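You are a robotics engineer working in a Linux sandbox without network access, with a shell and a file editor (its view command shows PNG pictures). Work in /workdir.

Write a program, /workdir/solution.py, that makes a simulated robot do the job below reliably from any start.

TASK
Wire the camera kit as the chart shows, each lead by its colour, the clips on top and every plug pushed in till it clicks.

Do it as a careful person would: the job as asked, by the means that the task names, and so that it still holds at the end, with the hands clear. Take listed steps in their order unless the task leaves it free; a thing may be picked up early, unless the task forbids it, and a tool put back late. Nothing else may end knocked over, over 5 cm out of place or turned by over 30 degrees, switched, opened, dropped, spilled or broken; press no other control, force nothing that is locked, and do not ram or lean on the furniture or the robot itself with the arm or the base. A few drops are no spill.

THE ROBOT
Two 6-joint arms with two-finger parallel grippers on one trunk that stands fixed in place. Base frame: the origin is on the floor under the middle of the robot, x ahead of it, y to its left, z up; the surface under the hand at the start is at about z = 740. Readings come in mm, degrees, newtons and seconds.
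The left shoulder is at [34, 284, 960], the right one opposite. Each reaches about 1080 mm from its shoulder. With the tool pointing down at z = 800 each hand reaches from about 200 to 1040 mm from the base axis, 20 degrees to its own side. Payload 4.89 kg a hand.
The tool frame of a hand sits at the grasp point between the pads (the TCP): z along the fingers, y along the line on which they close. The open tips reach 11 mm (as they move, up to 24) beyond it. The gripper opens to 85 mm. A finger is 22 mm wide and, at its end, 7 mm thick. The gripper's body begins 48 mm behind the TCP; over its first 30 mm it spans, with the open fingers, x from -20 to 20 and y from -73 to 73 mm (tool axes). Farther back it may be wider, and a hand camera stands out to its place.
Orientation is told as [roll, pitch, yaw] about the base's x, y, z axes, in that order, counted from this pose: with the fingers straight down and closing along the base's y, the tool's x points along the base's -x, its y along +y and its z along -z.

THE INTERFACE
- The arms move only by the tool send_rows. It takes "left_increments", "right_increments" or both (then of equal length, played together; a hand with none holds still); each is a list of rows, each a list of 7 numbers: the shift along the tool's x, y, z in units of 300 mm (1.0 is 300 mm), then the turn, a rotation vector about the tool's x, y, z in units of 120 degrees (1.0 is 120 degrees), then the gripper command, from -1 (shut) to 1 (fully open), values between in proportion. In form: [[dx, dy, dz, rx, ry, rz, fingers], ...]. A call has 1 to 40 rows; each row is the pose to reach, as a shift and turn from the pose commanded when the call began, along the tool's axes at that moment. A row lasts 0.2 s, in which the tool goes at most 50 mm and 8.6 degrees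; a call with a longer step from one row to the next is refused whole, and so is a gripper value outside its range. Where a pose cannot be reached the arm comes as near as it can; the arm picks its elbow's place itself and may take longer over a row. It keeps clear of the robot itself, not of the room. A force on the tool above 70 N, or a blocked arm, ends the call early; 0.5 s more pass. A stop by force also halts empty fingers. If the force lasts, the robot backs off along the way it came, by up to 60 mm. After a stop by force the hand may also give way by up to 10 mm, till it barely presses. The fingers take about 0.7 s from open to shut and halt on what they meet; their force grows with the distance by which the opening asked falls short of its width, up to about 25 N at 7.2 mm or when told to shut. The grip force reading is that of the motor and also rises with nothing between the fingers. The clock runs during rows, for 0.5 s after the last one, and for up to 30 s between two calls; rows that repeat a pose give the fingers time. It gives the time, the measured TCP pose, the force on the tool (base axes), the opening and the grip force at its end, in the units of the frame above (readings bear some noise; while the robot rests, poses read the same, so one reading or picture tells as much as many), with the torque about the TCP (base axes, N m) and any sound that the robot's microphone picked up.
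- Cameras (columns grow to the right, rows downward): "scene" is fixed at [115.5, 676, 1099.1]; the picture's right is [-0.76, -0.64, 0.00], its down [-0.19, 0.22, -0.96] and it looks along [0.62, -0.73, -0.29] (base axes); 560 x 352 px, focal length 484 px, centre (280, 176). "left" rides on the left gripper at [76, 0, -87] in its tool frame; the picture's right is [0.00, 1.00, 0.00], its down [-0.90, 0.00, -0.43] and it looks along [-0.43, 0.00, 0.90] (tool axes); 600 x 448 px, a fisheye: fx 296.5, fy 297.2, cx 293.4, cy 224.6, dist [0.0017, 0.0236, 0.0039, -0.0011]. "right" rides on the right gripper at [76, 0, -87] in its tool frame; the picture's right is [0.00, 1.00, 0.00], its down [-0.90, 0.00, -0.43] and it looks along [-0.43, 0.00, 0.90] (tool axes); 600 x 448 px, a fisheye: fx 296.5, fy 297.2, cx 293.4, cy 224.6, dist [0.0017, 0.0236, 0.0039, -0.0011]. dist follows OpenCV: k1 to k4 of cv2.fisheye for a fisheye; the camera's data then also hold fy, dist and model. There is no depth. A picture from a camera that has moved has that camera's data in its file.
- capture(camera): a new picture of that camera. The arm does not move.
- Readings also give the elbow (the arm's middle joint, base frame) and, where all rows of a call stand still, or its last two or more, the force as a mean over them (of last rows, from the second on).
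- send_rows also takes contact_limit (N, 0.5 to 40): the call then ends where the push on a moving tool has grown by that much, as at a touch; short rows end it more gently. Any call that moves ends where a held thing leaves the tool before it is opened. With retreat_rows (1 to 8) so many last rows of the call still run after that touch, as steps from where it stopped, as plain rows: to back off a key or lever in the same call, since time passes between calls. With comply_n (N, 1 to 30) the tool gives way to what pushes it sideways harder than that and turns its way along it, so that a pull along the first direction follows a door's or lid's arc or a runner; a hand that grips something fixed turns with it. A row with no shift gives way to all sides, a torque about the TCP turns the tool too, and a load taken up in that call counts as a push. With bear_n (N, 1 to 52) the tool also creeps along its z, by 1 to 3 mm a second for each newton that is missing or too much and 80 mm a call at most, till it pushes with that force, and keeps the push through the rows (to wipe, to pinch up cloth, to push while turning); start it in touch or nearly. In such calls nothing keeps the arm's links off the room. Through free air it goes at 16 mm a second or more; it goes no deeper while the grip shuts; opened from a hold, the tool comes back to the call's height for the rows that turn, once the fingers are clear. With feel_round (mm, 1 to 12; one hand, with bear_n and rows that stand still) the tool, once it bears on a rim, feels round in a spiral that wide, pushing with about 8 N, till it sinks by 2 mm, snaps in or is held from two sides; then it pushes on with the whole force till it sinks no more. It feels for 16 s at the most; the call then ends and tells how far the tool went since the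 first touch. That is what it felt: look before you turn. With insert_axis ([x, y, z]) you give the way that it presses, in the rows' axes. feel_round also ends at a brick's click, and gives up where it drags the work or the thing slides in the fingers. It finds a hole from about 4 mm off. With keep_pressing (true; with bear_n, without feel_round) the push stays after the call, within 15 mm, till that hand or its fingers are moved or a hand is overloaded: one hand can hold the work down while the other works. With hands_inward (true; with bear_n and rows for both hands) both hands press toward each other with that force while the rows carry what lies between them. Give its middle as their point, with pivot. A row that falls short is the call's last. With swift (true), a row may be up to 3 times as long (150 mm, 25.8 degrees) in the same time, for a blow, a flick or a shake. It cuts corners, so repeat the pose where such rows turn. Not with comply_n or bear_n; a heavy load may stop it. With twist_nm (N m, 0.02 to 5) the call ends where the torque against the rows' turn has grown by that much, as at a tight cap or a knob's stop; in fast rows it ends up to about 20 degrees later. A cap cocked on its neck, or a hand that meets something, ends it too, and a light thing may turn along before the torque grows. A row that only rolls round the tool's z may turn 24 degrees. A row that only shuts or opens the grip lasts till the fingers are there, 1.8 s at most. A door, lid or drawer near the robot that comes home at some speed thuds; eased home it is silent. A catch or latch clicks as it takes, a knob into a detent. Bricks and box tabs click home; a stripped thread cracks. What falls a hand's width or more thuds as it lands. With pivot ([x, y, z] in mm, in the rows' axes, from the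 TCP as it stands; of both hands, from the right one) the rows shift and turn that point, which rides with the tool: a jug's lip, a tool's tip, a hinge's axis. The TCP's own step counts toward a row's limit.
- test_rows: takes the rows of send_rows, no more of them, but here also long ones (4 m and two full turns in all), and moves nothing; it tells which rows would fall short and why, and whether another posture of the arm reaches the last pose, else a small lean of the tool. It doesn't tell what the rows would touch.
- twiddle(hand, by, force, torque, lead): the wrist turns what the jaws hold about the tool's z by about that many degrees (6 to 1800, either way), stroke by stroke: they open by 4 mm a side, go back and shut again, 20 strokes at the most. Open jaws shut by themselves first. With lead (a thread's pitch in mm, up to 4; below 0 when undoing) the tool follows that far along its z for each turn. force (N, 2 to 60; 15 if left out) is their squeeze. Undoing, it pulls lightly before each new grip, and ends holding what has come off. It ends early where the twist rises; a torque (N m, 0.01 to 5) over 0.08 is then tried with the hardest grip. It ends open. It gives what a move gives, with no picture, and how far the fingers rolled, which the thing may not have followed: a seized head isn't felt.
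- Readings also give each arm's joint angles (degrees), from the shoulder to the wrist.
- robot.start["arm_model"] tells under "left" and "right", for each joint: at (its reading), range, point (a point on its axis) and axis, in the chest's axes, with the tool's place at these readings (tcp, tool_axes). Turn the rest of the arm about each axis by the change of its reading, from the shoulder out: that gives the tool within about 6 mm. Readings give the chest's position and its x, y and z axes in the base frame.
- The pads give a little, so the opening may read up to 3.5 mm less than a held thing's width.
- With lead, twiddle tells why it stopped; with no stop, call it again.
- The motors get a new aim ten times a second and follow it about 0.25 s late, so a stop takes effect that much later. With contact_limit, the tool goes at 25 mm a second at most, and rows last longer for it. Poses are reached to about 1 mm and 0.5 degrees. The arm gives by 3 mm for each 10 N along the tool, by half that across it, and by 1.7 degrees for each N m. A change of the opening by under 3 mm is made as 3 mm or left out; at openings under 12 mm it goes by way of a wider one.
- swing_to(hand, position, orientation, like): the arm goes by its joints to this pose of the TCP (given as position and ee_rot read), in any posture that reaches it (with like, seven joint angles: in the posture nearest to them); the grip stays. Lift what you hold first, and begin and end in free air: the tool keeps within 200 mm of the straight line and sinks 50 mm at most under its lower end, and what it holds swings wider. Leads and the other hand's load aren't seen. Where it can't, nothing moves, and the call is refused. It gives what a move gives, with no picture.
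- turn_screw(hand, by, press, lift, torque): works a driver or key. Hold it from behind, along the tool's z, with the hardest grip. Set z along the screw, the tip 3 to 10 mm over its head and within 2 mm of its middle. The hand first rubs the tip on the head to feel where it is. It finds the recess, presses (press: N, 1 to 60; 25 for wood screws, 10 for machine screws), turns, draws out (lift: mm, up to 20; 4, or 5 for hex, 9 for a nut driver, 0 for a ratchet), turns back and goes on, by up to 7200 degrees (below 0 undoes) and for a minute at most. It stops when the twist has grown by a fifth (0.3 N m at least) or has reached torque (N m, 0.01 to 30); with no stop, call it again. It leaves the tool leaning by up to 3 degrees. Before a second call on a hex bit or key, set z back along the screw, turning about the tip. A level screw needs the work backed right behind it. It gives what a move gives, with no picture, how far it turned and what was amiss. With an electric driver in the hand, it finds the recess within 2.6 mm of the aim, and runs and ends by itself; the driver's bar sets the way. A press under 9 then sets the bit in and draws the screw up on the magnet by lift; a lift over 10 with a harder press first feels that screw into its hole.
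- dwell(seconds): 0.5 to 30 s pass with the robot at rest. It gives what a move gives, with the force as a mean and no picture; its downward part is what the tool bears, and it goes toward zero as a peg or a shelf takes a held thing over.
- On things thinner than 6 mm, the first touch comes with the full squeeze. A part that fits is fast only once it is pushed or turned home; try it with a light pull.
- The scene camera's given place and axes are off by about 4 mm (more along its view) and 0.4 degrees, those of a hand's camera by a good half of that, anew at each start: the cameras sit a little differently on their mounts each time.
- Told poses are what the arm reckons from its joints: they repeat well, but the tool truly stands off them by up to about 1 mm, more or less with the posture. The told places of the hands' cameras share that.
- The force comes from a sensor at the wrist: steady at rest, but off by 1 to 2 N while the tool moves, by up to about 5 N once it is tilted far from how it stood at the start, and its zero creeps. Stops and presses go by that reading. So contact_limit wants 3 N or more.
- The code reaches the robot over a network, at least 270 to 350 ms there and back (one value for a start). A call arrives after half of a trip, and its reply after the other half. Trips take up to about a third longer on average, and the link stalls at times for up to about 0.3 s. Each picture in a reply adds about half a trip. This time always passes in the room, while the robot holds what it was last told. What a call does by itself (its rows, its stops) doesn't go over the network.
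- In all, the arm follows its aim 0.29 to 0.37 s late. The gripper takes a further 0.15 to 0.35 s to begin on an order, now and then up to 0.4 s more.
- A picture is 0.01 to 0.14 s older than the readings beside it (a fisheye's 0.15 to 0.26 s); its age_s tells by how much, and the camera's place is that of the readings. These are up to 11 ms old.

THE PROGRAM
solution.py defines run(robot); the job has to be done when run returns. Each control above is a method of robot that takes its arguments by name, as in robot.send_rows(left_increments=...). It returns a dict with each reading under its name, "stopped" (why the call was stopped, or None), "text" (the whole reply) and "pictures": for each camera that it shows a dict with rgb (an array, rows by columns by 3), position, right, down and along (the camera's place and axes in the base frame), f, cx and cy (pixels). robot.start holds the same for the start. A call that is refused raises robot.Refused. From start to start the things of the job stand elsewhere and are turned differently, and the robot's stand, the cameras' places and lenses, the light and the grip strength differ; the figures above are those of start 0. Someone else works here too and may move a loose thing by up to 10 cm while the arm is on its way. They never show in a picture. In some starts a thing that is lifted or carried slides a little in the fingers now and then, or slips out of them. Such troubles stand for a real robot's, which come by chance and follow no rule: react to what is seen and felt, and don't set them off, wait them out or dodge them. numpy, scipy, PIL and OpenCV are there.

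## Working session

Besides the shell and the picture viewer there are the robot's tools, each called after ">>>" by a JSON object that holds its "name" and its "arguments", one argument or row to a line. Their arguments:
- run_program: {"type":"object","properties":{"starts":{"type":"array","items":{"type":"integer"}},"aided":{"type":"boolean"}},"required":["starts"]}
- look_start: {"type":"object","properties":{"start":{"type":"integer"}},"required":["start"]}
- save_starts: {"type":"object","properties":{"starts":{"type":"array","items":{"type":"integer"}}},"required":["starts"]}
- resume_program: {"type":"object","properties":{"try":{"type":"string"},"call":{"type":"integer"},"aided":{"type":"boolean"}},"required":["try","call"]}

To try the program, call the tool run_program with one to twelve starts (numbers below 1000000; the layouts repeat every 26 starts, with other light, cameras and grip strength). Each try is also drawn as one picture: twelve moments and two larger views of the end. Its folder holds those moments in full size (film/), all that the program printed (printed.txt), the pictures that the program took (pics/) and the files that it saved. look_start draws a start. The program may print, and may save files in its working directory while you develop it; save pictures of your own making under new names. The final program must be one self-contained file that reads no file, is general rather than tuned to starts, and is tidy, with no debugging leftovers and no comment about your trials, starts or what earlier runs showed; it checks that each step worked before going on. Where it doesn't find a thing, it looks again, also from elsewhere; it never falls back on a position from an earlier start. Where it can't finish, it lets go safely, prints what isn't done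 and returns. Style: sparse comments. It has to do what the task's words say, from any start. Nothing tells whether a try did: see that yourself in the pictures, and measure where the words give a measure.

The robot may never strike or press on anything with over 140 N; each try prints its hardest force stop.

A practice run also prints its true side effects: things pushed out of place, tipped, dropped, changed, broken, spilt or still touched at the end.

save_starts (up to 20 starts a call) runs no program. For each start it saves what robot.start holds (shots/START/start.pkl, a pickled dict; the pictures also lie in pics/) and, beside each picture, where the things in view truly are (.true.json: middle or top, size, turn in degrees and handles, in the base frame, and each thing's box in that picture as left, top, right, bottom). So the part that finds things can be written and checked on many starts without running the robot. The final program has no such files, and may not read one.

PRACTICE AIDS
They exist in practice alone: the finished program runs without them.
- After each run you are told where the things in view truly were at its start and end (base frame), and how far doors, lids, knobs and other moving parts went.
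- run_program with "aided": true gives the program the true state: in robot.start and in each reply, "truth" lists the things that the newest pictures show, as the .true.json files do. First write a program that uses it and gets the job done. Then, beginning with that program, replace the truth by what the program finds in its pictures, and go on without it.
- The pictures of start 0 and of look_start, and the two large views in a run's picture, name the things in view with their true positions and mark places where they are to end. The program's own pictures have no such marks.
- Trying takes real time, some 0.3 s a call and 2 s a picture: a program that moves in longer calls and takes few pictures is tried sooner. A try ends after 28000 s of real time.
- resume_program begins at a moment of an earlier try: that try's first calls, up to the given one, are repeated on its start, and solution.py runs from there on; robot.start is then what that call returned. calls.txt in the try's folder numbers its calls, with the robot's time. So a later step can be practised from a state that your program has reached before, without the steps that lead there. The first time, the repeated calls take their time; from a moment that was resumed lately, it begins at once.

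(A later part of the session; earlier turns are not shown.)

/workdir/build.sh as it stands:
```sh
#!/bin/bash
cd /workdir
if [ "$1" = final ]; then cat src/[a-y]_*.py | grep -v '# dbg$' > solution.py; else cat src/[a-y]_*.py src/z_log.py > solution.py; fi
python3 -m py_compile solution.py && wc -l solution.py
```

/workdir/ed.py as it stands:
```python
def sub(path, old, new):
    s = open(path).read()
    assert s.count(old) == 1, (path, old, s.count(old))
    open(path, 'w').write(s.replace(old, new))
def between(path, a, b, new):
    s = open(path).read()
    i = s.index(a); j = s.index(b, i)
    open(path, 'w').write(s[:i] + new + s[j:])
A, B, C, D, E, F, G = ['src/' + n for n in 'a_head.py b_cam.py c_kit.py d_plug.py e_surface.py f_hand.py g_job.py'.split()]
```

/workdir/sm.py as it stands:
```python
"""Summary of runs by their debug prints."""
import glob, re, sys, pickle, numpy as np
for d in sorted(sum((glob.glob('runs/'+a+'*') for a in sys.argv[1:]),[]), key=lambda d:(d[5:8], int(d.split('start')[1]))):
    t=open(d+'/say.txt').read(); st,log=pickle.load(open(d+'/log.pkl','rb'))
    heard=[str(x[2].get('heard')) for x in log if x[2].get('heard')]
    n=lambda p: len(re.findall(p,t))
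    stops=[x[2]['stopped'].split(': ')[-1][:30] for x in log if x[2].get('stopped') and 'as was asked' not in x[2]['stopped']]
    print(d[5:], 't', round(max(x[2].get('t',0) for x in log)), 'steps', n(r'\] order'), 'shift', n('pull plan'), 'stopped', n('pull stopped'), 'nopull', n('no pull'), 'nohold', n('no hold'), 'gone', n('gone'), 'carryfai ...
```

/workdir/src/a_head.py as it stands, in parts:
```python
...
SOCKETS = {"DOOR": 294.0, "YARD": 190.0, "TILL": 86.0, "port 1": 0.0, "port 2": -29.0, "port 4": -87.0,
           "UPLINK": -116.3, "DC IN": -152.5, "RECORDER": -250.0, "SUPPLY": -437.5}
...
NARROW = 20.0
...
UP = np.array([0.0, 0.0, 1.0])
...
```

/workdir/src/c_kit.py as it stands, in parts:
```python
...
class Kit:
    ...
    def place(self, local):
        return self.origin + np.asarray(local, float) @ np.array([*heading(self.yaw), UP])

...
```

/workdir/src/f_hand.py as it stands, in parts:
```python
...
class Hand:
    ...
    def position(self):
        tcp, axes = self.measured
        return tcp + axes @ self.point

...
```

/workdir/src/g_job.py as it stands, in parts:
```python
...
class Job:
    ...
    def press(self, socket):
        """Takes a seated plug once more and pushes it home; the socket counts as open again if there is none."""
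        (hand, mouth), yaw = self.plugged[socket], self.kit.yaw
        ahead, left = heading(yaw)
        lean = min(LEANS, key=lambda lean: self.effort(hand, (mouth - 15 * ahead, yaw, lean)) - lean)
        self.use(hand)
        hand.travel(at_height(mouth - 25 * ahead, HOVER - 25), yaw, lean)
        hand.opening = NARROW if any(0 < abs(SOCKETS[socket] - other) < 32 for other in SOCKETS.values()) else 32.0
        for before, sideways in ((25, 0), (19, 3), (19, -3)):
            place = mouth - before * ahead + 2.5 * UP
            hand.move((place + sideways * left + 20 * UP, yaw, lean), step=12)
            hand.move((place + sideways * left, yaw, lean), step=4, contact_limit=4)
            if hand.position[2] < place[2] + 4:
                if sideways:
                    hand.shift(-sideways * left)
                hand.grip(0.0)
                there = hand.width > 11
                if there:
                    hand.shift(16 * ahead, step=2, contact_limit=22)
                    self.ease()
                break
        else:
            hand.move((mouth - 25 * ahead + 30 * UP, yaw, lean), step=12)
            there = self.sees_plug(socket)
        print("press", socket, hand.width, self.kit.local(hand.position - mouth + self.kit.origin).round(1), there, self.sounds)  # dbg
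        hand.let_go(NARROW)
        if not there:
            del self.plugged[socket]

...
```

```bash
cd /workdir && cat > /tmp/e1.py <<'EOF'
from ed import *
sub(G, '''        hand.opening = NARROW if any(0 < abs(SOCKETS[socket] - other) < 32 for other in SOCKETS.values()) else 32.0
''', '''        tight = any(0 < abs(SOCKETS[socket] - other) < 32 for other in SOCKETS.values())
        hand.opening = NARROW if tight else 30.0
''')
sub(G, '''            place = mouth - before * ahead + 2.5 * UP
''', '''            place = mouth - before * ahead + 2.5 * tight * UP
''')
sub(G, '''            if hand.position[2] < place[2] + 4:
''', '''            if hand.position[2] < place[2] + 3.5:
''')
EOF
PYTHONPATH=. python3 /tmp/e1.py && ./build.sh && grep -n "tight" src/g_job.py
```

```text
1473 solution.py
553:        tight = any(0 < abs(SOCKETS[socket] - other) < 32 for other in SOCKETS.values())
554:        hand.opening = NARROW if tight else 30.0
556:            place = mouth - before * ahead + 2.5 * tight * UP
```

>>> {"name": "run_program", "arguments": {
  "starts": [104,105,106,107,108,109,110,111,112,113,114,115]
}}

```text
start 104: the program ran to its end; ended at 1200 s after 531 calls; force stops 0; side effects: none; picture: runs/028_start104/film.png
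truly, at the start (base frame, mm): red lead middle [562.0, 169.0, 743.0]; red plug middle [701.0, 219.0, 747.0], turned -95.0 degrees; red plug middle [674.0, 71.0, 746.0], turned -104.0 degrees; yellow lead middle [586.0, 266.0, 744.0]; yellow plug middle [670.0, 380.0, 746.0], turned -63.0 degrees; yellow plug middle [731.0, 268.0, 746.0], turned -63.0 degrees; green lead middle [664.0, -15.0, 743.0]; green plug middle [775.0, 74.0, 746.0], turned -78.0 degrees; green plug middle [803.0, -51.0, 746.0], turned -78.0 degrees; blue lead middle [523.0, -109.0, 743.0]; blue plug middle [641.0, -40.0, 747.0], turned -89.0 degrees; blue plug middle [660.0, -162.0, 746.0], turned -86.0 degrees; black lead middle [651.0, -342.0, 743.0]; black plug middle [791.0, -365.0, 746.0], turned -126.0 degrees; black plug middle [716.0, -468.0, 746.0], turned -126.0 degrees
truly, at the end (base frame, mm): red lead middle [707.0, 146.0, 765.0]; red plug middle [786.0, 259.0, 751.0], turned -98.0 degrees; red plug middle [818.0, 45.0, 766.0], turned -90.0 degrees; yellow lead middle [719.0, 149.0, 773.0]; yellow plug middle [818.0, 235.0, 766.0], turned -90.0 degrees; yellow plug middle [818.0, 16.0, 766.0], turned -91.0 degrees; green lead middle [693.0, 45.0, 752.0]; green plug middle [819.0, 130.0, 766.0], turned -90.0 degrees; green plug middle [819.0, -42.0, 766.0], turned -90.0 degrees; blue lead middle [692.0, -136.0, 750.0]; blue plug middle [819.0, -73.0, 766.0], turned -90.0 degrees; blue plug middle [819.0, -205.0, 766.0], turned -90.0 degrees; black lead middle [707.0, -249.0, 752.0]; black plug middle [817.0, -108.0, 766.0], turned -89.0 degrees; black plug middle [817.0, -392.0, 766.0], turned -90.0 degrees
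not done: debug cap
real 2228 in calls 2002 pictures 137 307

start 105: the program ran to its end; ended at 689 s after 311 calls; force stops 0; side effects: none; picture: runs/028_start105/film.png
truly, at the start (base frame, mm): red lead middle [535.0, 192.0, 744.0]; red plug middle [646.0, 285.0, 747.0], turned -76.0 degrees; red plug middle [674.0, 154.0, 746.0], turned -79.0 degrees; yellow lead middle [610.0, 435.0, 743.0]; yellow plug middle [746.0, 479.0, 746.0], turned -99.0 degrees; yellow plug middle [726.0, 352.0, 746.0], turned -99.0 degrees; green lead middle [595.0, 193.0, 744.0]; green plug middle [738.0, 176.0, 746.0], turned -125.0 degrees; green plug middle [666.0, 69.0, 747.0], turned -122.0 degrees; blue lead middle [562.0, -20.0, 744.0]; blue plug middle [699.0, -23.0, 746.0], turned -121.0 degrees; blue plug middle [643.0, -149.0, 746.0], turned -124.0 degrees; black lead middle [505.0, -150.0, 743.0]; black plug middle [602.0, -27.0, 746.0], turned -54.0 degrees; black plug middle [643.0, -192.0, 746.0], turned -81.0 degrees
truly, at the end (base frame, mm): red lead middle [660.0, 337.0, 753.0]; red plug middle [769.0, 490.0, 766.0], turned -90.0 degrees; red plug middle [769.0, 195.0, 766.0], turned -90.0 degrees; yellow lead middle [654.0, 301.0, 753.0]; yellow plug middle [769.0, 385.0, 766.0], turned -90.0 degrees; yellow plug middle [768.0, 166.0, 766.0], turned -90.0 degrees; green lead middle [643.0, 188.0, 751.0]; green plug middle [769.0, 280.0, 766.0], turned -90.0 degrees; green plug middle [769.0, 108.0, 766.0], turned -90.0 degrees; blue lead middle [641.0, 11.0, 751.0]; blue plug middle [769.0, 77.0, 766.0], turned -90.0 degrees; blue plug middle [769.0, -55.0, 766.0], turned -90.0 degrees; black lead middle [657.0, -100.0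, 750.0]; black plug middle [767.0, 42.0, 766.0], turned -90.0 degrees; black plug middle [767.0, -242.0, 766.0], turned -90.0 degrees
real 1296 in calls 1214 pictures 45 141

start 106: the program ran to its end; ended at 811 s after 385 calls; force stops 0; side effects: none; picture: runs/028_start106/film.png
truly, at the start (base frame, mm): red lead middle [528.0, 233.0, 744.0]; red plug middle [671.0, 234.0, 746.0], turned -116.0 degrees; red plug middle [615.0, 119.0, 747.0], turned -116.0 degrees; yellow lead middle [582.0, 363.0, 743.0]; yellow plug middle [714.0, 419.0, 746.0], turned -94.0 degrees; yellow plug middle [705.0, 291.0, 746.0], turned -94.0 degrees; green lead middle [595.0, 157.0, 743.0]; green plug middle [737.0, 176.0, 746.0], turned -109.0 degrees; green plug middle [696.0, 55.0, 746.0], turned -109.0 degrees; blue lead middle [479.0, -130.0, 743.0]; blue plug middle [547.0, -4.0, 746.0], turned -55.0 degrees; blue plug middle [620.0, -109.0, 746.0], turned -56.0 degrees; black lead middle [462.0, -235.0, 744.0]; black plug middle [591.0, -177.0, 747.0], turned -90.0 degrees; black plug middle [586.0, -306.0, 746.0], turned -96.0 degrees
truly, at the end (base frame, mm): red lead middle [660.0, 242.0, 751.0]; red plug middle [768.0, 390.0, 766.0], turned -90.0 degrees; red plug middle [768.0, 95.0, 766.0], turned -90.0 degrees; yellow lead middle [647.0, 174.0, 752.0]; yellow plug middle [769.0, 285.0, 766.0], turned -90.0 degrees; yellow plug middle [768.0, 66.0, 766.0], turned -90.0 degrees; green lead middle [643.0, 100.0, 750.0]; green plug middle [768.0, 180.0, 766.0], turned -90.0 degrees; green plug middle [769.0, 8.0, 766.0], turned -90.0 degrees; blue lead middle [641.0, -85.0, 751.0]; blue plug middle [769.0, -23.0, 766.0],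 turned -90.0 degrees; blue plug middle [768.0, -155.0, 766.0], turned -90.0 degrees; black lead middle [657.0, -201.0, 750.0]; black plug middle [767.0, -58.0, 765.0], turned -90.0 degrees; black plug middle [767.0, -342.0, 765.0], turned -90.0 degrees
real 1448 in calls 1332 pictures 68 187

start 107: the program ran to its end; ended at 612 s after 281 calls; force stops 0; side effects: none; picture: runs/028_start107/film.png
truly, at the start (base frame, mm): red lead middle [572.0, 109.0, 744.0]; red plug middle [705.0, 190.0, 746.0], turned -81.0 degrees; red plug middle [694.0, 49.0, 746.0], turned -84.0 degrees; yellow lead middle [528.0, 427.0, 743.0]; yellow plug middle [662.0, 476.0, 746.0], turned -97.0 degrees; yellow plug middle [648.0, 349.0, 746.0], turned -97.0 degrees; green lead middle [621.0, 6.0, 744.0]; green plug middle [710.0, 116.0, 746.0], turned -69.0 degrees; green plug middle [765.0, 2.0, 746.0], turned -66.0 degrees; blue lead middle [622.0, -119.0, 743.0]; blue plug middle [740.0, -37.0, 747.0], turned -83.0 degrees; blue plug middle [758.0, -168.0, 746.0], turned -83.0 degrees; black lead middle [553.0, -111.0, 745.0]; black plug middle [694.0, -92.0, 747.0], turned -104.0 degrees; black plug middle [653.0, -210.0, 746.0], turned -109.0 degrees
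truly, at the end (base frame, mm): red lead middle [710.0, 292.0, 750.0]; red plug middle [819.0, 440.0, 766.0], turned -90.0 degrees; red plug middle [819.0, 145.0, 766.0], turned -90.0 degrees; yellow lead middle [697.0, 223.0, 752.0]; yellow plug middle [819.0, 335.0, 766.0], turned -90.0 degrees; yellow plug middle [818.0, 116.0, 766.0], turned -90.0 degrees; green lead middle [697.0, 122.0, 751.0]; green plug middle [819.0, 230.0, 766.0], turned -90.0 degrees; green plug middle [819.0, 58.0, 766.0], turned -90.0 degrees; blue lead middle [693.0, -31.0, 751.0]; blue plug middle [819.0, 27.0, 766.0], turned -90.0 degrees; blue plug middle [819.0, -105.0, 766.0], turned -90.0 degrees; black lead middle [707.0, -149.0, 752.0]; black plug middle [817.0, -8.0, 766.0], turned -90.0 degrees; black plug middle [817.0, -292.0, 766.0], turned -90.0 degrees
real 1214 in calls 1150 pictures 39 113

start 108: the program ran to its end; ended at 610 s after 283 calls; force stops 0; side effects: none; picture: runs/028_start108/film.png
truly, at the start (base frame, mm): red lead middle [668.0, 51.0, 744.0]; red plug middle [789.0, 128.0, 746.0], turned -84.0 degrees; red plug middle [802.0, 0.0, 746.0], turned -84.0 degrees; yellow lead middle [570.0, 165.0, 743.0]; yellow plug middle [673.0, 265.0, 746.0], turned -72.0 degrees; yellow plug middle [712.0, 143.0, 746.0], turned -72.0 degrees; green lead middle [579.0, -55.0, 743.0]; green plug middle [689.0, 36.0, 746.0], turned -77.0 degrees; green plug middle [718.0, -89.0, 746.0], turned -77.0 degrees; blue lead middle [656.0, -184.0, 743.0]; blue plug middle [792.0, -141.0, 746.0], turned -99.0 degrees; blue plug middle [772.0, -268.0, 746.0], turned -99.0 degrees; black lead middle [542.0, -213.0, 744.0]; black plug middle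 [684.0, -219.0, 746.0], turned -119.0 degrees; black plug middle [621.0, -330.0, 746.0], turned -119.0 degrees
truly, at the end (base frame, mm): red lead middle [712.0, 179.0, 754.0]; red plug middle [819.0, 340.0, 766.0], turned -90.0 degrees; red plug middle [819.0, 45.0, 766.0], turned -90.0 degrees; yellow lead middle [702.0, 148.0, 752.0]; yellow plug middle [818.0, 235.0, 766.0], turned -90.0 degrees; yellow plug middle [818.0, 16.0, 766.0], turned -90.0 degrees; green lead middle [695.0, 24.0, 751.0]; green plug middle [819.0, 130.0, 766.0], turned -90.0 degrees; green plug middle [818.0, -42.0, 766.0], turned -90.0 degrees; blue lead middle [694.0, -162.0, 750.0]; blue plug middle [818.0, -73.0, 766.0], turned -90.0 degrees; blue plug middle [819.0, -205.0, 766.0], turned -90.0 degrees; black lead middle [714.0, -230.0, 753.0]; black plug middle [817.0, -108.0, 766.0], turned -90.0 degrees; black plug middle [817.0, -392.0, 766.0], turned -90.0 degrees
real 1283 in calls 1197 pictures 40 119

start 109: the program ran to its end; ended at 609 s after 274 calls; force stops 0; side effects: none; picture: runs/028_start109/film.png
truly, at the start (base frame, mm): red lead middle [609.0, 45.0, 744.0]; red plug middle [748.0, 83.0, 746.0], turned -100.0 degrees; red plug middle [723.0, -40.0, 746.0], turned -101.0 degrees; yellow lead middle [673.0, 314.0, 743.0]; yellow plug middle [816.0, 308.0, 746.0], turned -119.0 degrees; yellow plug middle [755.0, 196.0, 746.0], turned -119.0 degrees; green lead middle [680.0, 16.0, 743.0]; green plug middle [830.0, 61.0, 746.0], turned -97.0 degrees; green plug middle [782.0, -63.0, 746.0], turned -91.0 degrees; blue lead middle [635.0, -303.0, 743.0]; blue plug middle [737.0, -202.0, 746.0], turned -72.0 degrees;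 blue plug middle [776.0, -324.0, 746.0], turned -72.0 degrees; black lead middle [692.0, -474.0, 743.0]; black plug middle [789.0, -371.0, 746.0], turned -70.0 degrees; black plug middle [832.0, -491.0, 746.0], turned -70.0 degrees
truly, at the end (base frame, mm): red lead middle [763.0, 125.0, 755.0]; red plug middle [868.0, 290.0, 766.0], turned -90.0 degrees; red plug middle [869.0, -5.0, 766.0], turned -90.0 degrees; yellow lead middle [750.0, 93.0, 754.0]; yellow plug middle [869.0, 185.0, 766.0], turned -90.0 degrees; yellow plug middle [868.0, -34.0, 766.0], turned -90.0 degrees; green lead middle [743.0, -2.0, 750.0]; green plug middle [869.0, 80.0, 766.0], turned -90.0 degrees; green plug middle [868.0, -92.0, 766.0], turned -90.0 degrees; blue lead middle [742.0, -185.0, 750.0]; blue plug middle [868.0, -123.0, 766.0], turned -90.0 degrees; blue plug middle [868.0, -255.0, 766.0], turned -90.0 degrees; black lead middle [757.0, -300.0, 751.0]; black plug middle [867.0, -158.0, 766.0], turned -90.0 degrees; black plug middle [867.0, -442.0, 765.0], turned -90.0 degrees
real 1182 in calls 1112 pictures 37 104

start 110: the program ran to its end; ended at 621 s after 273 calls; force stops 0; side effects: none; picture: runs/028_start110/film.png
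truly, at the start (base frame, mm): red lead middle [604.0, 158.0, 744.0]; red plug middle [721.0, 236.0, 746.0], turned -80.0 degrees; red plug middle [743.0, 111.0, 746.0], turned -86.0 degrees; yellow lead middle [570.0, 520.0, 743.0]; yellow plug middle [714.0, 517.0, 746.0], turned -118.0 degrees; yellow plug middle [654.0, 404.0, 746.0], turned -118.0 degrees; green lead middle [582.0, 58.0, 744.0]; green plug middle [727.0, 68.0, 747.0], turned -115.0 degrees; green plug middle [672.0, -52.0, 746.0], turned -109.0 degrees; blue lead middle [531.0, -72.0, 744.0]; blue plug middle [635.0, 41.0, 747.0], turned -67.0 degrees; blue plug middle [669.0, -103.0, 746.0], turned -75.0 degrees; black lead middle [566.0, -243.0, 743.0]; black plug middle [674.0, -151.0, 746.0], turned -76.0 degrees; black plug middle [704.0, -276.0, 746.0], turned -76.0 degrees
truly, at the end (base frame, mm): red lead middle [660.0, 337.0, 753.0]; red plug middle [769.0, 490.0, 766.0], turned -90.0 degrees; red plug middle [768.0, 195.0, 766.0], turned -90.0 degrees; yellow lead middle [655.0, 302.0, 750.0]; yellow plug middle [769.0, 385.0, 766.0], turned -90.0 degrees; yellow plug middle [768.0, 166.0, 766.0], turned -90.0 degrees; green lead middle [644.0, 183.0, 751.0]; green plug middle [769.0, 280.0, 766.0], turned -90.0 degrees; green plug middle [769.0, 108.0, 766.0], turned -90.0 degrees; blue lead middle [642.0, 15.0, 750.0]; blue plug middle [769.0, 77.0, 766.0], turned -90.0 degrees; blue plug middle [769.0, -55.0, 766.0], turned -90.0 degrees; black lead middle [657.0, -100.0, 751.0]; black plug middle [767.0, 42.0, 766.0], turned -90.0 degrees; black plug middle [767.0, -242.0, 766.0], turned -90.0 degrees
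real 1229 in calls 1151 pictures 37 114

start 111: the program ran to its end; ended at 610 s after 276 calls; force stops 0; side effects: none; picture: runs/028_start111/film.png
truly, at the start (base frame, mm): red lead middle [703.0, 214.0, 743.0]; red plug middle [842.0, 247.0, 746.0], turned -103.0 degrees; red plug middle [813.0, 122.0, 746.0], turned -103.0 degrees; yellow lead middle [662.0, 532.0, 743.0]; yellow plug middle [799.0, 575.0, 746.0], turned -99.0 degrees; yellow plug middle [779.0, 449.0, 746.0], turned -99.0 degrees; green lead middle [718.0, 116.0, 744.0]; green plug middle [840.0, 191.0, 746.0], turned -85.0 degrees; green plug middle [851.0, 64.0, 746.0], turned -85.0 degrees; blue lead middle [608.0, -52.0, 743.0]; blue plug middle [733.0, 18.0, 746.0], turned -87.0 degrees; blue plug middle [740.0, -110.0, 746.0], turned -87.0 degrees; black lead middle [595.0, -99.0, 744.0]; black plug middle [733.0, -65.0, 746.0], turned -101.0 degrees; black plug middle [707.0, -170.0, 746.0], turned -96.0 degrees
truly, at the end (base frame, mm): red lead middle [761.0, 331.0, 754.0]; red plug middle [869.0, 490.0, 766.0], turned -90.0 degrees; red plug middle [868.0, 195.0, 766.0], turned -90.0 degrees; yellow lead middle [751.0, 298.0, 754.0]; yellow plug middle [868.0, 385.0, 766.0], turned -90.0 degrees; yellow plug middle [868.0, 166.0, 766.0], turned -90.0 degrees; green lead middle [743.0, 198.0, 750.0]; green plug middle [868.0, 280.0, 766.0], turned -90.0 degrees; green plug middle [868.0, 108.0, 766.0], turned -90.0 degrees; blue lead middle [742.0, 8.0, 750.0]; blue plug middle [868.0, 77.0, 766.0], turned -90.0 degrees; blue plug middle [869.0, -55.0, 766.0], turned -90.0 degrees; black lead middle [757.0, -100.0, 752.0]; black plug middle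 [867.0, 42.0, 766.0], turned -90.0 degrees; black plug middle [867.0, -242.0, 766.0], turned -90.0 degrees
real 1283 in calls 1211 pictures 38 112

start 112: the program ran to its end; ended at 715 s after 321 calls; force stops 0; side effects: none; picture: runs/028_start112/film.png
truly, at the start (base frame, mm): red lead middle [662.0, 49.0, 747.0]; red plug middle [799.0, 109.0, 746.0], turned -100.0 degrees; red plug middle [776.0, -17.0, 746.0], turned -100.0 degrees; yellow lead middle [523.0, 125.0, 744.0]; yellow plug middle [621.0, 245.0, 746.0], turned -60.0 degrees; yellow plug middle [654.0, 116.0, 746.0], turned -62.0 degrees; green lead middle [558.0, -12.0, 743.0]; green plug middle [665.0, 40.0, 747.0], turned -101.0 degrees; green plug middle [703.0, -72.0, 746.0], turned -89.0 degrees; blue lead middle [660.0, -245.0, 744.0]; blue plug middle [751.0, -135.0, 746.0], turned -66.0 degrees; blue plug middle [803.0, -252.0, 746.0], turned -66.0 degrees; black lead middle [596.0, -312.0, 743.0]; black plug middle [715.0, -235.0, 746.0], turned -84.0 degrees; black plug middle [728.0, -363.0, 746.0], turned -84.0 degrees
truly, at the end (base frame, mm): red lead middle [711.0, 185.0, 752.0]; red plug middle [819.0, 340.0, 766.0], turned -90.0 degrees; red plug middle [818.0, 45.0, 766.0], turned -90.0 degrees; yellow lead middle [697.0, 126.0, 752.0]; yellow plug middle [819.0, 235.0, 766.0], turned -90.0 degrees; yellow plug middle [819.0, 16.0, 766.0], turned -90.0 degrees; green lead middle [693.0, 41.0, 750.0]; green plug middle [818.0, 130.0, 766.0], turned -90.0 degrees; green plug middle [818.0, -42.0, 766.0], turned -90.0 degrees; blue lead middle [692.0, -135.0, 750.0]; blue plug middle [819.0, -73.0, 766.0], turned -90.0 degrees; blue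 plug middle [819.0, -205.0, 766.0], turned -90.0 degrees; black lead middle [707.0, -250.0, 752.0]; black plug middle [817.0, -108.0, 766.0], turned -90.0 degrees; black plug middle [817.0, -392.0, 766.0], turned -90.0 degrees
real 1431 in calls 1333 pictures 47 140

start 113: the program ran to its end; ended at 655 s after 280 calls; force stops 0; side effects: none; picture: runs/028_start113/film.png
truly, at the start (base frame, mm): red lead middle [684.0, 348.0, 743.0]; red plug middle [827.0, 349.0, 746.0], turned -116.0 degrees; red plug middle [772.0, 234.0, 746.0], turned -116.0 degrees; yellow lead middle [708.0, 288.0, 748.0]; yellow plug middle [789.0, 405.0, 747.0], turned -62.0 degrees; yellow plug middle [848.0, 292.0, 746.0], turned -62.0 degrees; green lead middle [692.0, -52.0, 744.0]; green plug middle [783.0, 60.0, 746.0], turned -65.0 degrees; green plug middle [834.0, -58.0, 746.0], turned -67.0 degrees; blue lead middle [604.0, -27.0, 744.0]; blue plug middle [684.0, 91.0, 746.0], turned -62.0 degrees; blue plug middle [748.0, -21.0, 746.0], turned -61.0 degrees; black lead middle [682.0, -189.0, 744.0]; black plug middle [822.0, -169.0, 746.0], turned -108.0 degrees; black plug middle [782.0, -291.0, 746.0], turned -109.0 degrees
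truly, at the end (base frame, mm): red lead middle [759.0, 342.0, 752.0]; red plug middle [869.0, 490.0, 766.0], turned -90.0 degrees; red plug middle [869.0, 195.0, 766.0], turned -90.0 degrees; yellow lead middle [749.0, 279.0, 752.0]; yellow plug middle [869.0, 385.0, 766.0], turned -90.0 degrees; yellow plug middle [869.0, 166.0, 766.0], turned -90.0 degrees; green lead middle [760.0, 152.0, 753.0]; green plug middle [869.0, 280.0, 766.0], turned -90.0 degrees; green plug middle [869.0, 108.0, 766.0], turned -90.0 degrees; blue lead middle [741.0, 7.0, 753.0]; blue plug middle [868.0, 77.0, 766.0], turned -90.0 degrees; blue plug middle [869.0, -55.0, 766.0], turned -90.0 degrees; black lead middle [772.0, -70.0, 752.0]; black plug middle [867.0, 42.0, 766.0], turned -90.0 degrees; black plug middle [867.0, -242.0, 766.0], turned -91.0 degrees
real 1287 in calls 1215 pictures 38 120

start 114: the program ran to its end; ended at 610 s after 278 calls; force stops 0; side effects: none; picture: runs/028_start114/film.png
truly, at the start (base frame, mm): red lead middle [557.0, 25.0, 744.0]; red plug middle [669.0, 109.0, 746.0], turned -80.0 degrees; red plug middle [698.0, -12.0, 747.0], turned -81.0 degrees; yellow lead middle [557.0, 234.0, 743.0]; yellow plug middle [690.0, 286.0, 746.0], turned -95.0 degrees; yellow plug middle [679.0, 158.0, 746.0], turned -95.0 degrees; green lead middle [661.0, 12.0, 743.0]; green plug middle [775.0, 100.0, 746.0], turned -79.0 degrees; green plug middle [799.0, -26.0, 746.0], turned -78.0 degrees; blue lead middle [651.0, -132.0, 743.0]; blue plug middle [782.0, -73.0, 746.0], turned -92.0 degrees; blue plug middle [777.0, -201.0, 746.0], turned -92.0 degrees; black lead middle [524.0, -384.0, 743.0]; black plug middle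 [646.0, -312.0, 746.0], turned -86.0 degrees; black plug middle [654.0, -440.0, 746.0], turned -86.0 degrees
truly, at the end (base frame, mm): red lead middle [718.0, 170.0, 755.0]; red plug middle [819.0, 340.0, 766.0], turned -90.0 degrees; red plug middle [818.0, 45.0, 766.0], turned -90.0 degrees; yellow lead middle [697.0, 135.0, 754.0]; yellow plug middle [819.0, 235.0, 766.0], turned -90.0 degrees; yellow plug middle [819.0, 16.0, 766.0], turned -90.0 degrees; green lead middle [693.0, 46.0, 751.0]; green plug middle [819.0, 130.0, 766.0], turned -90.0 degrees; green plug middle [819.0, -42.0, 766.0], turned -90.0 degrees; blue lead middle [692.0, -135.0, 750.0]; blue plug middle [819.0, -73.0, 766.0], turned -90.0 degrees; blue plug middle [819.0, -205.0, 766.0], turned -90.0 degrees; black lead middle [707.0, -250.0, 752.0]; black plug middle [817.0, -108.0, 766.0], turned -90.0 degrees; black plug middle [817.0, -392.0, 766.0], turned -90.0 degrees
real 1219 in calls 1147 pictures 38 115

start 115: the program ran to its end; ended at 598 s after 260 calls; force stops 0; side effects: none; picture: runs/028_start115/film.png
truly, at the start (base frame, mm): red lead middle [682.0, 71.0, 744.0]; red plug middle [773.0, 115.0, 746.0], turned -70.0 degrees; red plug middle [816.0, -5.0, 746.0], turned -70.0 degrees; yellow lead middle [562.0, 208.0, 743.0]; yellow plug middle [694.0, 262.0, 746.0], turned -94.0 degrees; yellow plug middle [685.0, 135.0, 746.0], turned -94.0 degrees; green lead middle [673.0, -168.0, 744.0]; green plug middle [770.0, -66.0, 746.0], turned -69.0 degrees; green plug middle [818.0, -184.0, 746.0], turned -70.0 degrees; blue lead middle [556.0, -123.0, 743.0]; blue plug middle [682.0, -56.0, 746.0], turned -88.0 degrees; blue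 plug middle [685.0, -183.0, 746.0], turned -88.0 degrees; black lead middle [609.0, -363.0, 743.0]; black plug middle [694.0, -258.0, 746.0], turned -69.0 degrees; black plug middle [750.0, -355.0, 746.0], turned -61.0 degrees
truly, at the end (base frame, mm): red lead middle [774.0, 217.0, 749.0]; red plug middle [868.0, 340.0, 766.0], turned -90.0 degrees; red plug middle [868.0, 45.0, 766.0], turned -90.0 degrees; yellow lead middle [747.0, 127.0, 750.0]; yellow plug middle [868.0, 235.0, 766.0], turned -90.0 degrees; yellow plug middle [869.0, 16.0, 766.0], turned -90.0 degrees; green lead middle [743.0, 48.0, 752.0]; green plug middle [869.0, 130.0, 766.0], turned -90.0 degrees; green plug middle [869.0, -42.0, 766.0], turned -90.0 degrees; blue lead middle [741.0, -143.0, 751.0]; blue plug middle [869.0, -73.0, 766.0], turned -90.0 degrees; blue plug middle [869.0, -205.0, 766.0], turned -90.0 degrees; black lead middle [757.0, -251.0, 750.0]; black plug middle [867.0, -108.0, 765.0], turned -90.0 degrees; black plug middle [867.0, -392.0, 766.0], turned -90.0 degrees
real 1101 in calls 1048 pictures 34 102
```

```bash
cd /workdir && python3 sm.py 028 && cat runs/028_start104/say.txt | cut -c1-220
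```

```text
028_start104 t 1200 steps 56 shift 7 stopped 0 nopull 29 nohold 6 gone 0 carryfail 0 looks 17 first 10 retry 0 tilt 4 press 0 heard {'thud': 5, 'snap': 9}  NOT DONE
028_start105 t 689 steps 13 shift 3 stopped 0 nopull 0 nohold 0 gone 0 carryfail 0 looks 10 first 10 retry 0 tilt 0 press 10 heard {'snap': 10}  
028_start106 t 811 steps 22 shift 8 stopped 0 nopull 4 nohold 7 gone 0 carryfail 0 looks 11 first 10 retry 0 tilt 0 press 10 heard {'snap': 10}  
028_start107 t 612 steps 11 shift 1 stopped 0 nopull 0 nohold 0 gone 0 carryfail 0 looks 11 first 10 retry 1 tilt 0 press 10 heard {'snap': 10}  
028_start108 t 610 steps 11 shift 0 stopped 0 nopull 0 nohold 0 gone 0 carryfail 0 looks 12 first 10 retry 0 tilt 2 press 10 heard {'snap': 10}  
028_start109 t 609 steps 11 shift 1 stopped 0 nopull 0 nohold 0 gone 0 carryfail 0 looks 10 first 10 retry 0 tilt 0 press 10 heard {'snap': 10}  
028_start110 t 621 steps 11 shift 1 stopped 0 nopull 0 nohold 0 gone 0 carryfail 0 looks 10 first 10 retry 0 tilt 0 press 10 heard {'snap': 10}  
028_start111 t 610 steps 11 shift 1 stopped 0 nopull 0 nohold 0 gone 0 carryfail 0 looks 10 first 10 retry 0 tilt 0 press 10 heard {'snap': 10}  
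028_start112 t 715 steps 14 shift 4 stopped 0 nopull 0 nohold 1 gone 0 carryfail 0 looks 10 first 10 retry 0 tilt 0 press 10 heard {'snap': 10}  
028_start113 t 655 steps 11 shift 0 stopped 0 nopull 0 nohold 0 gone 0 carryfail 1 looks 10 first 10 retry 0 tilt 1 press 10 heard {'snap': 10} {'the held thing left the tool; '} 
028_start114 t 610 steps 11 shift 1 stopped 0 nopull 0 nohold 0 gone 0 carryfail 0 looks 10 first 10 retry 0 tilt 0 press 10 heard {'snap': 10}  
028_start115 t 598 steps 10 shift 0 stopped 0 nopull 0 nohold 0 gone 0 carryfail 0 looks 10 first 10 retry 0 tilt 0 press 10 heard {'snap': 10}  
[6] order ('blue', 'green', 'yellow', 'black', 'red') {'yel>red': 1.2, 'gre>red': 0.2, 'blu>gre': 1.5} E {'red>yel': 1.8, 'red>gre': 1.0, 'yel>red': 1.3, 'blu>gre': 1.1}
[9] blue 0 [([-196.0, -83.0], 1, 0.88), ([-177.0, -206.0], 4, 0.86)]
[9]     UPLINK [-196.  -83.] 1 0.88 False upset 0.0
[9]     RECORDER [-177. -206.] 4 0.86 False upset 0.0
[11]   close UPLINK [-193.7  -81.9] 2 0.88 [0. 0.] ('right', 0, False, -5.0)
[15]   take 0.1 14.1
[17]   nose moved [ 0.4 -0.1  0.1] dip 1.2 match 0.8 socket [-1.8  1.3  0. ] 0.94 blue True 14.1
[19]   in 0 1.1 6.3 [-5.8 -0.5 -1.3] []
[20]   home 0 [8.8 0.3 0.2] [-2.4  0.6 -0.5] []
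[22]   home -3.5 [13.6  0.2  0.5] [-2.9  0.  -4.4] ['snap']
[25] order ('blue', 'green', 'yellow', 'black', 'red') {'yel>red': 1.2, 'gre>red': 0.2} E {'red>yel': 1.8, 'red>gre': 0.9, 'yel>red': 1.3, 'blu>gre': 1.1}
[27] blue 0 [([-161.0, -232.0], -26, 0.84)]
[29]   close RECORDER [-160.6 -228.9] -26 0.88 [0. 0.] ('right', 0, False, -5.0)
[33]   take -0.2 14.1
[35]   nose moved [ 0.3 -0.1 -0.7] dip -1.4 match 0.8 socket [9.4 0.3 0. ] 0.6 blue True 14.1
[40] order ('blue', 'green', 'yellow', 'black', 'red') {'gre>red': 0.6} E {'red>yel': 1.8, 'red>gre': 1.0, 'yel>red': 1.3, 'blu>gre': 1.0}
[42] blue 1 [([-80.0, -253.0], 0, 0.87)]
[44]   close RECORDER [ -77.8 -250.8] 0 0.89 [0. 0.] ('right', 0, False, -5.0)
[48]   take -0.2 14.1
[50]   nose moved [ 0.3  0.1 -0.7] dip -1.2 match 0.79 socket [-2.7  2.6  0. ] 0.71 blue True 14.1
[52]   nose moved [ 0.2  0.1 -0.7] dip -1.2 match 0.79 socket [-2.1  2.8  0. ] 0.96 blue True 14.1
[54]   in 0 1.1 6.2 [-5.1  1.4 -2. ] []
[55]   home 0 [12.9  0.4 -0.2] [-25.4  -1.5   5.1] ['snap']
[59] order ('green', 'yellow', 'black', 'red') {'yel>red': 0.6, 'gre>red': 0.2} E {'red>yel': 1.8, 'red>gre': 1.0, 'yel>red': 1.3, 'blu>gre': 1.0}
[63] green 0 [([-35.0, -95.0], 12, 0.9), ([-61.0, 31.0], 14, 0.9)]
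[63]     TILL [-61.  31.] 14 0.9 False upset 0.0
[63]     port 4 [-35. -95.] 12 0.9 None upset 0.0
[66]   close TILL [-60.   30.6] 11 0.88 [0. 0.] ('left', 0, False, -5.0)
[70]   take -1.1 14.1
[72]   nose moved [ 0.4  0.  -0. ] dip -0.1 match 0.71 socket [-3.3  1.8  0. ] 1.0 green True 14.1
[74]   in 0 1.1 5.7 [-5.  -1.6 -2.1] []
[75]   home 0 [14.6  0.1 -0.8] [-17.9   1.7  -0.9] ['snap']
[79] order ('green', 'yellow', 'black', 'red') {} E {'red>yel': 1.9, 'yel>red': 1.3, 'blu>gre': 1.0}
[81] green 0 [([-36.0, -95.0], -2, 0.8)]
[83]   close port 4 [-33.  -92.8] 1 0.88 [0. 0.] None
[83]   pull plan green [-68. -93.] -1 [-30.  18.] back 35 turn -1 raised False clutter 0 cost 1.11 181
[85]   cable [-68. -93.] -1 1.0 0
[89]   take -0.8 3.2
[95] order ('green', 'yellow', 'black', 'red') {'yel>red': 1.4} E {'red>yel': 1.8, 'yel>red': 1.3, 'blu>gre': 1.0}
[97] green 1 [([-65.0, -80.0], -4, 0.86)]
[99]   close port 4 [-63.4 -77.6] -3 0.88 [0. 0.] ('left', 0, False, -5.0)
[103]   take -1.1 14.1
[105]   nose moved [ 0.2 -0.1 -0. ] dip -0.0 match 0.82 socket [-3.4  3.2  0. ] 0.96 green True 14.1
[107]   in 0 1.1 6.4 [-2.8 -0.7 -1.2] []
[108]   home 0 [14.  -0.2 -0.3] [-19.1   3.5   2.2] ['snap']
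[112] order ('yellow', 'black', 'red') {'yel>red': 0.5} E {'red>yel': 1.8, 'yel>red': 1.3}
[114] yellow 0 [([-166.0, 333.0], 27, 0.83), ([-110.0, 220.0], 28, 0.69)]
[114]     YARD [-166.  333.] 27 0.83 False upset 2.99
[114]     port 2 [-110.  220.] 28 0.69 False upset 0.95
[116]   close port 2 [-102.8  222.7] 25 0.86 [0. 0.] ('left', 0, False, -5.0)
[120]   take -0.8 14.1
[122]   nose moved [-0.5 -0.1 -0. ] dip -0.2 match 0.77 socket [-3.2  2.6  0. ] 0.85 yellow True 14.1
[124]   nose moved [-0.5 -0.1  0. ] dip -0.2 match 0.78 socket [-3.3  3.   0. ] 0.94 yellow True 14.1
[126]   in 0 1.1 6.7 [-3.2 -0.1 -1.9] []
[127]   home 0 [14.  -0.  -0.8] [-20.5   2.3   1.1] ['snap']
[131] order ('yellow', 'black', 'red') {} E {'yel>red': 1.3}
[133] yellow 0 [([-165.0, 293.0], 67, 0.82)]
[135]   close YARD [-163.1  295.9] 68 0.84 [0. 0.] ('left', 0, False, -5.0)
[139]   take -0.7 14.1
[141]   nose moved [-1.1 -0.1  0. ] dip -0.2 match 0.74 socket [-2.6  2.8  0. ] 1.0 yellow True 14.1
[143]   in 0 1.1 5.9 [-6.8  1.  -1.2] []
[144]   home 0 [14.7  0.1 -0.9] [-19.5   0.9   2.7] ['snap']
[148] order ('black', 'red') {'gre>red': 0.2} E {'yel>red': 1.3, 'gre>red': 1.3}
[153] black 0 [([-120.0, -509.0], -37, 0.96), ([-44.0, -406.0], -36, 0.93)]
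[153]     DC IN [ -44. -406.] -36 0.93 False upset 0.81
[153]     SUPPLY [-120. -509.] -37 0.96 False upset 1.15
[155]   close DC IN [ -44.5 -405.8] -36 0.9 [0. 0.] ('right', 0, False, -5.0)
[159]   take -0.1 12.7
[161]   nose moved [ 1.2 -0.2 -0.5] dip -0.9 match 0.77 socket [-2.3  2.4  0. ] 1.0 black False 12.7
[163]   in 0 1.1 3.9 [ 0.1  0.4 -0.2] []
[164]   home 0 [8.9 0.  0.5] [-1.9  0.1  0.4] ['snap']
[167] order ('black', 'red') {'yel>red': 0.2, 'gre>red': 1.2} E {'yel>red': 1.4, 'gre>red': 1.4}
[169] black 0 [([-121.0, -489.0], -64, 0.88)]
[171]   close SUPPLY [-122.7 -486.9] -65 0.91 [0. 0.] ('right', 0, False, -5.0)
[175]   take -0.1 12.7
[177]   nose moved [ 1.  -0.1 -0.4] dip -0.8 match 0.66 socket [-3.9  3.1  0. ] 1.0 black False 12.7
[179]   nose moved [ 1.  -0.2 -0.5] dip -1.0 match 0.69 socket [-3.7  3.2  0. ] 1.0 black False 12.7
[181]   in 0 1.1 4.1 [0.  0.1 0.1] []
[182]   home 0 [8.9 0.2 0.3] [-1.6  0.5  0.4] ['snap']
[185] order ('red',) {'yel>red': 0.8, 'gre>red': 1.2} E {'yel>red': 1.7, 'gre>red': 1.3}
[190] red 0 [([-104.0, 86.0], 43, 0.88), ([-161.0, 30.0], -1, 0.71)]
[190]     DOOR [-104.   86.] 43 0.88 True upset 0.3
[190]     port 1 [-161.   30.] -1 0.71 None upset 0.0
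[192]   close DOOR [-104.8   87.6] 46 0.84 [  0. 131.] ('left', 0, True, -5.0)
[195]   take 5.2 13.7
[197]   nose moved [-7.4  1.5 -1.4] dip -4.0 match 0.52 socket [-2.1  2.5  0. ] 0.84 red True 13.7
[199]   in 0 1.1 6.8 [-2.7 -0.9  0.3] []
[200]   home 0 [ 7.  -0.4 -0.1] [-1.4 -0.8  0. ] []
[202]   home -3.5 [ 7.2 -0.   0.8] [-1.4 -0.6  1. ] []
[204]   home 3.5 [6.6 0.  1.6] [-2.1 -1.  -0.1] []
[206]   home -6 [ 7.6 -0.3  1.1] [-1.3 -1.   0. ] []
[212] order ('red',) {'yel>red': 0.6} E {}
[214] red 1 [([-94.0, 225.0], 40, 0.89), ([-160.0, -8.0], -64, 0.87)]
[214]     DOOR [-94. 225.] 40 0.89 False upset 0.53
[214]     port 1 [-160.   -8.] -64 0.87 False upset 0.0
[216]   close port 1 [-162.    -4.1] -64 0.89 [0. 0.] ('left', 0, False, -5.0)
[220]   take -0.9 14.1
[222]   nose moved [ 0.6 -0.1 -0.5] dip -1.1 match 0.81 socket [-3.2  3.1  0. ] 0.94 red True 14.1
[224]   in 0 1.1 7.1 [-3.4  0.9 -1.8] []
[225]   home 0 [14.  -0.  -0.5] [-21.    2.3   0.9] ['snap']
[229] order ('red',) {} E {}
[231] red 0 [([-92.0, 231.0], 43, 0.85)]
[233]   close DOOR [-90.7 233.9] 40 0.84 [0. 0.] ('left', 0, False, -5.0)
[237]   take -0.9 13.1
[239]   nose moved [-7.7  1.  -0.1] dip -1.6 match 0.55 socket [-2.3  2.7  0. ] 0.85 red True 13.1
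[244] order ('red',) {} E {}
[246] red 1 [([-100.0, 256.0], 54, 0.79)]
[248]   close DOOR [-99.9 259. ] 51 0.84 [0. 0.] ('left', 0, False, -5.0)
[252]   take -1.0 16.7
[252]   no hold -1.0 16.7
[255] order ('red',) {} E {}
[257] red 2 [([-101.0, 256.0], 54, 0.76)]
[259]   close DOOR [-100.   258.6] 51 0.84 [0. 0.] None
[259]   pull plan red [-90. 270.] 51 [42. 24.] back -15 turn -50 raised False clutter 0 cost 0.7 178
[263]   take -1.0 13.1
[269] order ('red',) {} E {}
[271] red 3 [([-81.0, 267.0], 47, 0.86)]
[273]   close DOOR [-79.7 269.7] 45 0.85 [0. 0.] ('left', 0, False, -5.0)
[277]   take -1.0 13.1
[279]   nose moved [-8.1  0.3 -0.7] dip -2.9 match 0.51 socket [-1.9  3.1  0. ] 1.0 red True 13.1
[284] order ('red',) {} E {}
[286] red 4 [([-109.0, 254.0], 57, 0.82)]
[288]   close DOOR [-108.   256.9] 54 0.84 [0. 0.] ('left', 0, False, -5.0)
[292]   take -0.9 16.7
[292]   no hold -0.9 16.7
[295] order ('red',) {} E {}
[297] red 5 [([-109.0, 254.0], 56, 0.81)]
[299]   close DOOR [-108.4  256.8] 54 0.83 [0. 0.] None
[299]   pull plan red [-99. 269.] 54 [54. 24.] back -15 turn -54 raised False clutter 0 cost 0.7 184
[303]   take -0.8 12.7
[309] order ('red',) {} E {}
[311] red 6 [([-90.0, 259.0], 49, 0.83)]
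[313]   close DOOR [-88.8 261.5] 47 0.83 [0. 0.] ('left', 0, False, -5.0)
[317]   take -1.0 17.3
[317]   no hold -1.0 17.3
[320] order ('red',) {} E {}
[322] red 7 [([-91.0, 259.0], 48, 0.68)]
[324]   close DOOR [-89.  261.9] 46 0.83 [0. 0.] None
[324]   pull plan red [-99. 252.] 46 [26. 40.] back 14 turn -46 raised False clutter 0 cost 0.54 175
[328]   take -0.9 12.7
[334] order ('red',) {} E {}
[336] red 8 [([-98.0, 259.0], 57, 0.79)]
[338]   close DOOR [-97.1 262. ] 54 0.86 [0. 0.] ('left', 0, False, -5.0)
[342]   take -0.9 13.1
[344]   nose moved [-7.2  0.6 -1.1] dip -3.5 match 0.51 socket [-1.8  2.5  0. ] 0.78 red True 13.1
[349] order ('red',) {} E {}
[351] red 9 [([-103.0, 251.0], 54, 0.73)]
[353]   close DOOR [-102.5  253.8] 51 0.84 [0. 0.] ('left', 0, False, -5.0)
[357]   take -1.0 17.3
[357]   no hold -1.0 17.3
[360] order ('red',) {} E {}
[362] red 10 [([-103.0, 251.0], 53, 0.72)]
[364]   close DOOR [-102.7  253.8] 51 0.83 [0. 0.] None
[364]   pull plan red [-112.  243.] 51 [37. 53.] back 14 turn -50 raised False clutter 0 cost 0.44 197
[368]   take -0.8 13.1
[374] order ('red',) {} E {}
[376] red 11 [([-114.0, 249.0], 66, 0.81)]
[378]   close DOOR [-113.8  253.1] 62 0.83 [0. 0.] ('left', 0, False, -5.0)
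[382]   take -0.9 16.3
[382]   no hold -0.9 16.3
[385] order ('red',) {} E {}
[387] red 12 [([-114.0, 250.0], 65, 0.71)]
[389]   close DOOR [-113.6  253.1] 60 0.84 [0. 0.] None
[389]   pull plan red [-103.  272.] 60 [62. 34.] back -22 turn -30 raised False clutter 0 cost 1.21 198
[393]   take -0.7 12.7
[399] order ('red',) {} E {}
[403] red 13 [([-34.0, 205.0], 7, 0.86)]
[405]   close DOOR [-34.4 204.9] 7 0.86 [ 0. 33.] None
[405]   pull plan red [-86. 154.] 77 [-24. -54.] back 85 turn 0 raised False clutter 0 cost 3.83 150
[407]   cable [-86. 154.] 77 0.99 0
[411]   take 4.4 0.0
[411]   no hold 4.4 0.0
[414] order ('red',) {} E {'yel>red': 1.1}
[416] red 14 [([-34.0, 205.0], 7, 0.86)]
[418]   close DOOR [-34.4 204.9] 7 0.86 [  0. 180.] None
[418]   no pull
[418] order ('red',) {} E {'yel>red': 1.1}
[420] red 17 [([-34.0, 205.0], 7, 0.86)]
[422]   close DOOR [-34.4 204.9] 7 0.86 [  0. 180.] None
[422]   no pull
[422] order ('red',) {} E {'yel>red': 1.1}
[424] red 20 [([-34.0, 205.0], 7, 0.86)]
[426]   close DOOR [-34.4 204.9] 7 0.86 [  0. 182.] None
[426]   no pull
[426] order ('red',) {} E {'yel>red': 1.1}
[428] red 23 [([-34.0, 205.0], 7, 0.86)]
[430]   close DOOR [-34.4 204.9] 7 0.86 [  0. 182.] None
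[430]   no pull
[430] order ('red',) {} E {'yel>red': 1.1}
[432] red 26 [([-34.0, 205.0], 7, 0.86)]
[434]   close DOOR [-34.4 204.9] 7 0.86 [  0. 182.] None
[434]   no pull
[434] order ('red',) {} E {'yel>red': 1.1}
[436] red 29 [([-34.0, 205.0], 7, 0.86)]
[438]   close DOOR [-34.4 204.9] 7 0.86 [  0. 183.] None
[438]   no pull
[438] order ('red',) {} E {'yel>red': 1.1}
[440] red 32 [([-34.0, 205.0], 7, 0.86)]
[442]   close DOOR [-34.4 204.9] 7 0.86 [  0. 182.] None
[442]   no pull
[442] order ('red',) {} E {'yel>red': 1.1}
[444] red 35 [([-34.0, 205.0], 7, 0.86)]
[446]   close DOOR [-34.4 204.9] 7 0.86 [  0. 184.] None
[446]   no pull
[446] order ('red',) {} E {'yel>red': 1.1}
[448] red 38 [([-34.0, 205.0], 7, 0.86)]
[450]   close DOOR [-34.4 204.9] 7 0.86 [  0. 184.] None
[450]   no pull
[450] order ('red',) {} E {'yel>red': 1.1}
[452] red 41 [([-34.0, 205.0], 7, 0.86)]
[454]   close DOOR [-34.4 204.9] 7 0.86 [  0. 184.] None
[454]   no pull
[454] order ('red',) {} E {'yel>red': 1.1}
[456] red 44 [([-34.0, 205.0], 7, 0.86)]
[458]   close DOOR [-34.4 204.9] 7 0.86 [  0. 184.] None
[458]   no pull
[458] order ('red',) {} E {'yel>red': 1.1}
[460] red 47 [([-34.0, 205.0], 7, 0.86)]
[462]   close DOOR [-34.4 204.9] 7 0.86 [  0. 184.] None
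[462]   no pull
[462] order ('red',) {} E {'yel>red': 1.1}
[464] red 50 [([-34.0, 205.0], 7, 0.86)]
[466]   close DOOR [-34.4 204.9] 7 0.86 [  0. 183.] None
[466]   no pull
[466] order ('red',) {} E {'yel>red': 1.1}
[468] red 53 [([-34.0, 205.0], 7, 0.86)]
[470]   close DOOR [-34.4 204.9] 7 0.86 [  0. 183.] None
[470]   no pull
[470] order ('red',) {} E {'yel>red': 1.1}
[472] red 56 [([-34.0, 205.0], 7, 0.86)]
[474]   close DOOR [-34.4 204.9] 7 0.86 [  0. 183.] None
[474]   no pull
[474] order ('red',) {} E {'yel>red': 1.1}
[476] red 59 [([-34.0, 205.0], 7, 0.86)]
[478]   close DOOR [-34.4 204.9] 7 0.86 [  0. 183.] None
[478]   no pull
[478] order ('red',) {} E {'yel>red': 1.1}
[480] red 62 [([-34.0, 205.0], 7, 0.86)]
[482]   close DOOR [-34.4 204.9] 7 0.86 [  0. 183.] None
[482]   no pull
[482] order ('red',) {} E {'yel>red': 1.1}
[484] red 65 [([-34.0, 205.0], 7, 0.86)]
[486]   close DOOR [-34.4 204.9] 7 0.86 [  0. 183.] None
[486]   no pull
[486] order ('red',) {} E {'yel>red': 1.1}
[488] red 68 [([-34.0, 205.0], 7, 0.86)]
[490]   close DOOR [-34.4 204.9] 7 0.86 [  0. 183.] None
[490]   no pull
[490] order ('red',) {} E {'yel>red': 1.1}
[492] red 71 [([-34.0, 205.0], 7, 0.86)]
[494]   close DOOR [-34.4 204.9] 7 0.86 [  0. 183.] None
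[494]   no pull
[494] order ('red',) {} E {'yel>red': 1.1}
[496] red 74 [([-34.0, 205.0], 7, 0.86)]
[498]   close DOOR [-34.4 204.9] 7 0.86 [  0. 183.] None
[498]   no pull
[498] order ('red',) {} E {'yel>red': 1.1}
[500] red 77 [([-34.0, 205.0], 7, 0.86)]
[502]   close DOOR [-34.4 204.9] 7 0.86 [  0. 183.] None
[502]   no pull
[502] order ('red',) {} E {'yel>red': 1.1}
[504] red 80 [([-34.0, 205.0], 7, 0.86)]
[506]   close DOOR [-34.4 204.9] 7 0.86 [  0. 179.] None
[506]   no pull
[506] order ('red',) {} E {'yel>red': 1.1}
[508] red 83 [([-34.0, 205.0], 7, 0.86)]
[510]   close DOOR [-34.4 204.9] 7 0.86 [  0. 179.] None
[510]   no pull
[510] order ('red',) {} E {'yel>red': 1.1}
[512] red 86 [([-34.0, 205.0], 7, 0.86)]
[514]   close DOOR [-34.4 204.9] 7 0.86 [  0. 179.] None
[514]   no pull
[514] order ('red',) {} E {'yel>red': 1.1}
[516] red 89 [([-34.0, 205.0], 7, 0.86)]
[518]   close DOOR [-34.4 204.9] 7 0.86 [  0. 179.] None
[518]   no pull
[518] order ('red',) {} E {'yel>red': 1.1}
[520] red 92 [([-34.0, 205.0], 7, 0.86)]
[522]   close DOOR [-34.4 204.9] 7 0.86 [  0. 179.] None
[522]   no pull
[522] order ('red',) {} E {'yel>red': 1.1}
[524] red 95 [([-34.0, 205.0], 7, 0.86)]
[526]   close DOOR [-34.4 204.9] 7 0.86 [  0. 179.] None
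[526]   no pull
[526] order ('red',) {} E {'yel>red': 1.1}
[528] red 98 [([-34.0, 205.0], 7, 0.86)]
[530]   close DOOR [-34.4 204.9] 7 0.86 [  0. 179.] None
[530]   no pull
[530] order ('red',) {} E {'yel>red': 1.1}
[531] not done: debug cap
[531] real 2228 in calls 2002 pictures 137 307
```

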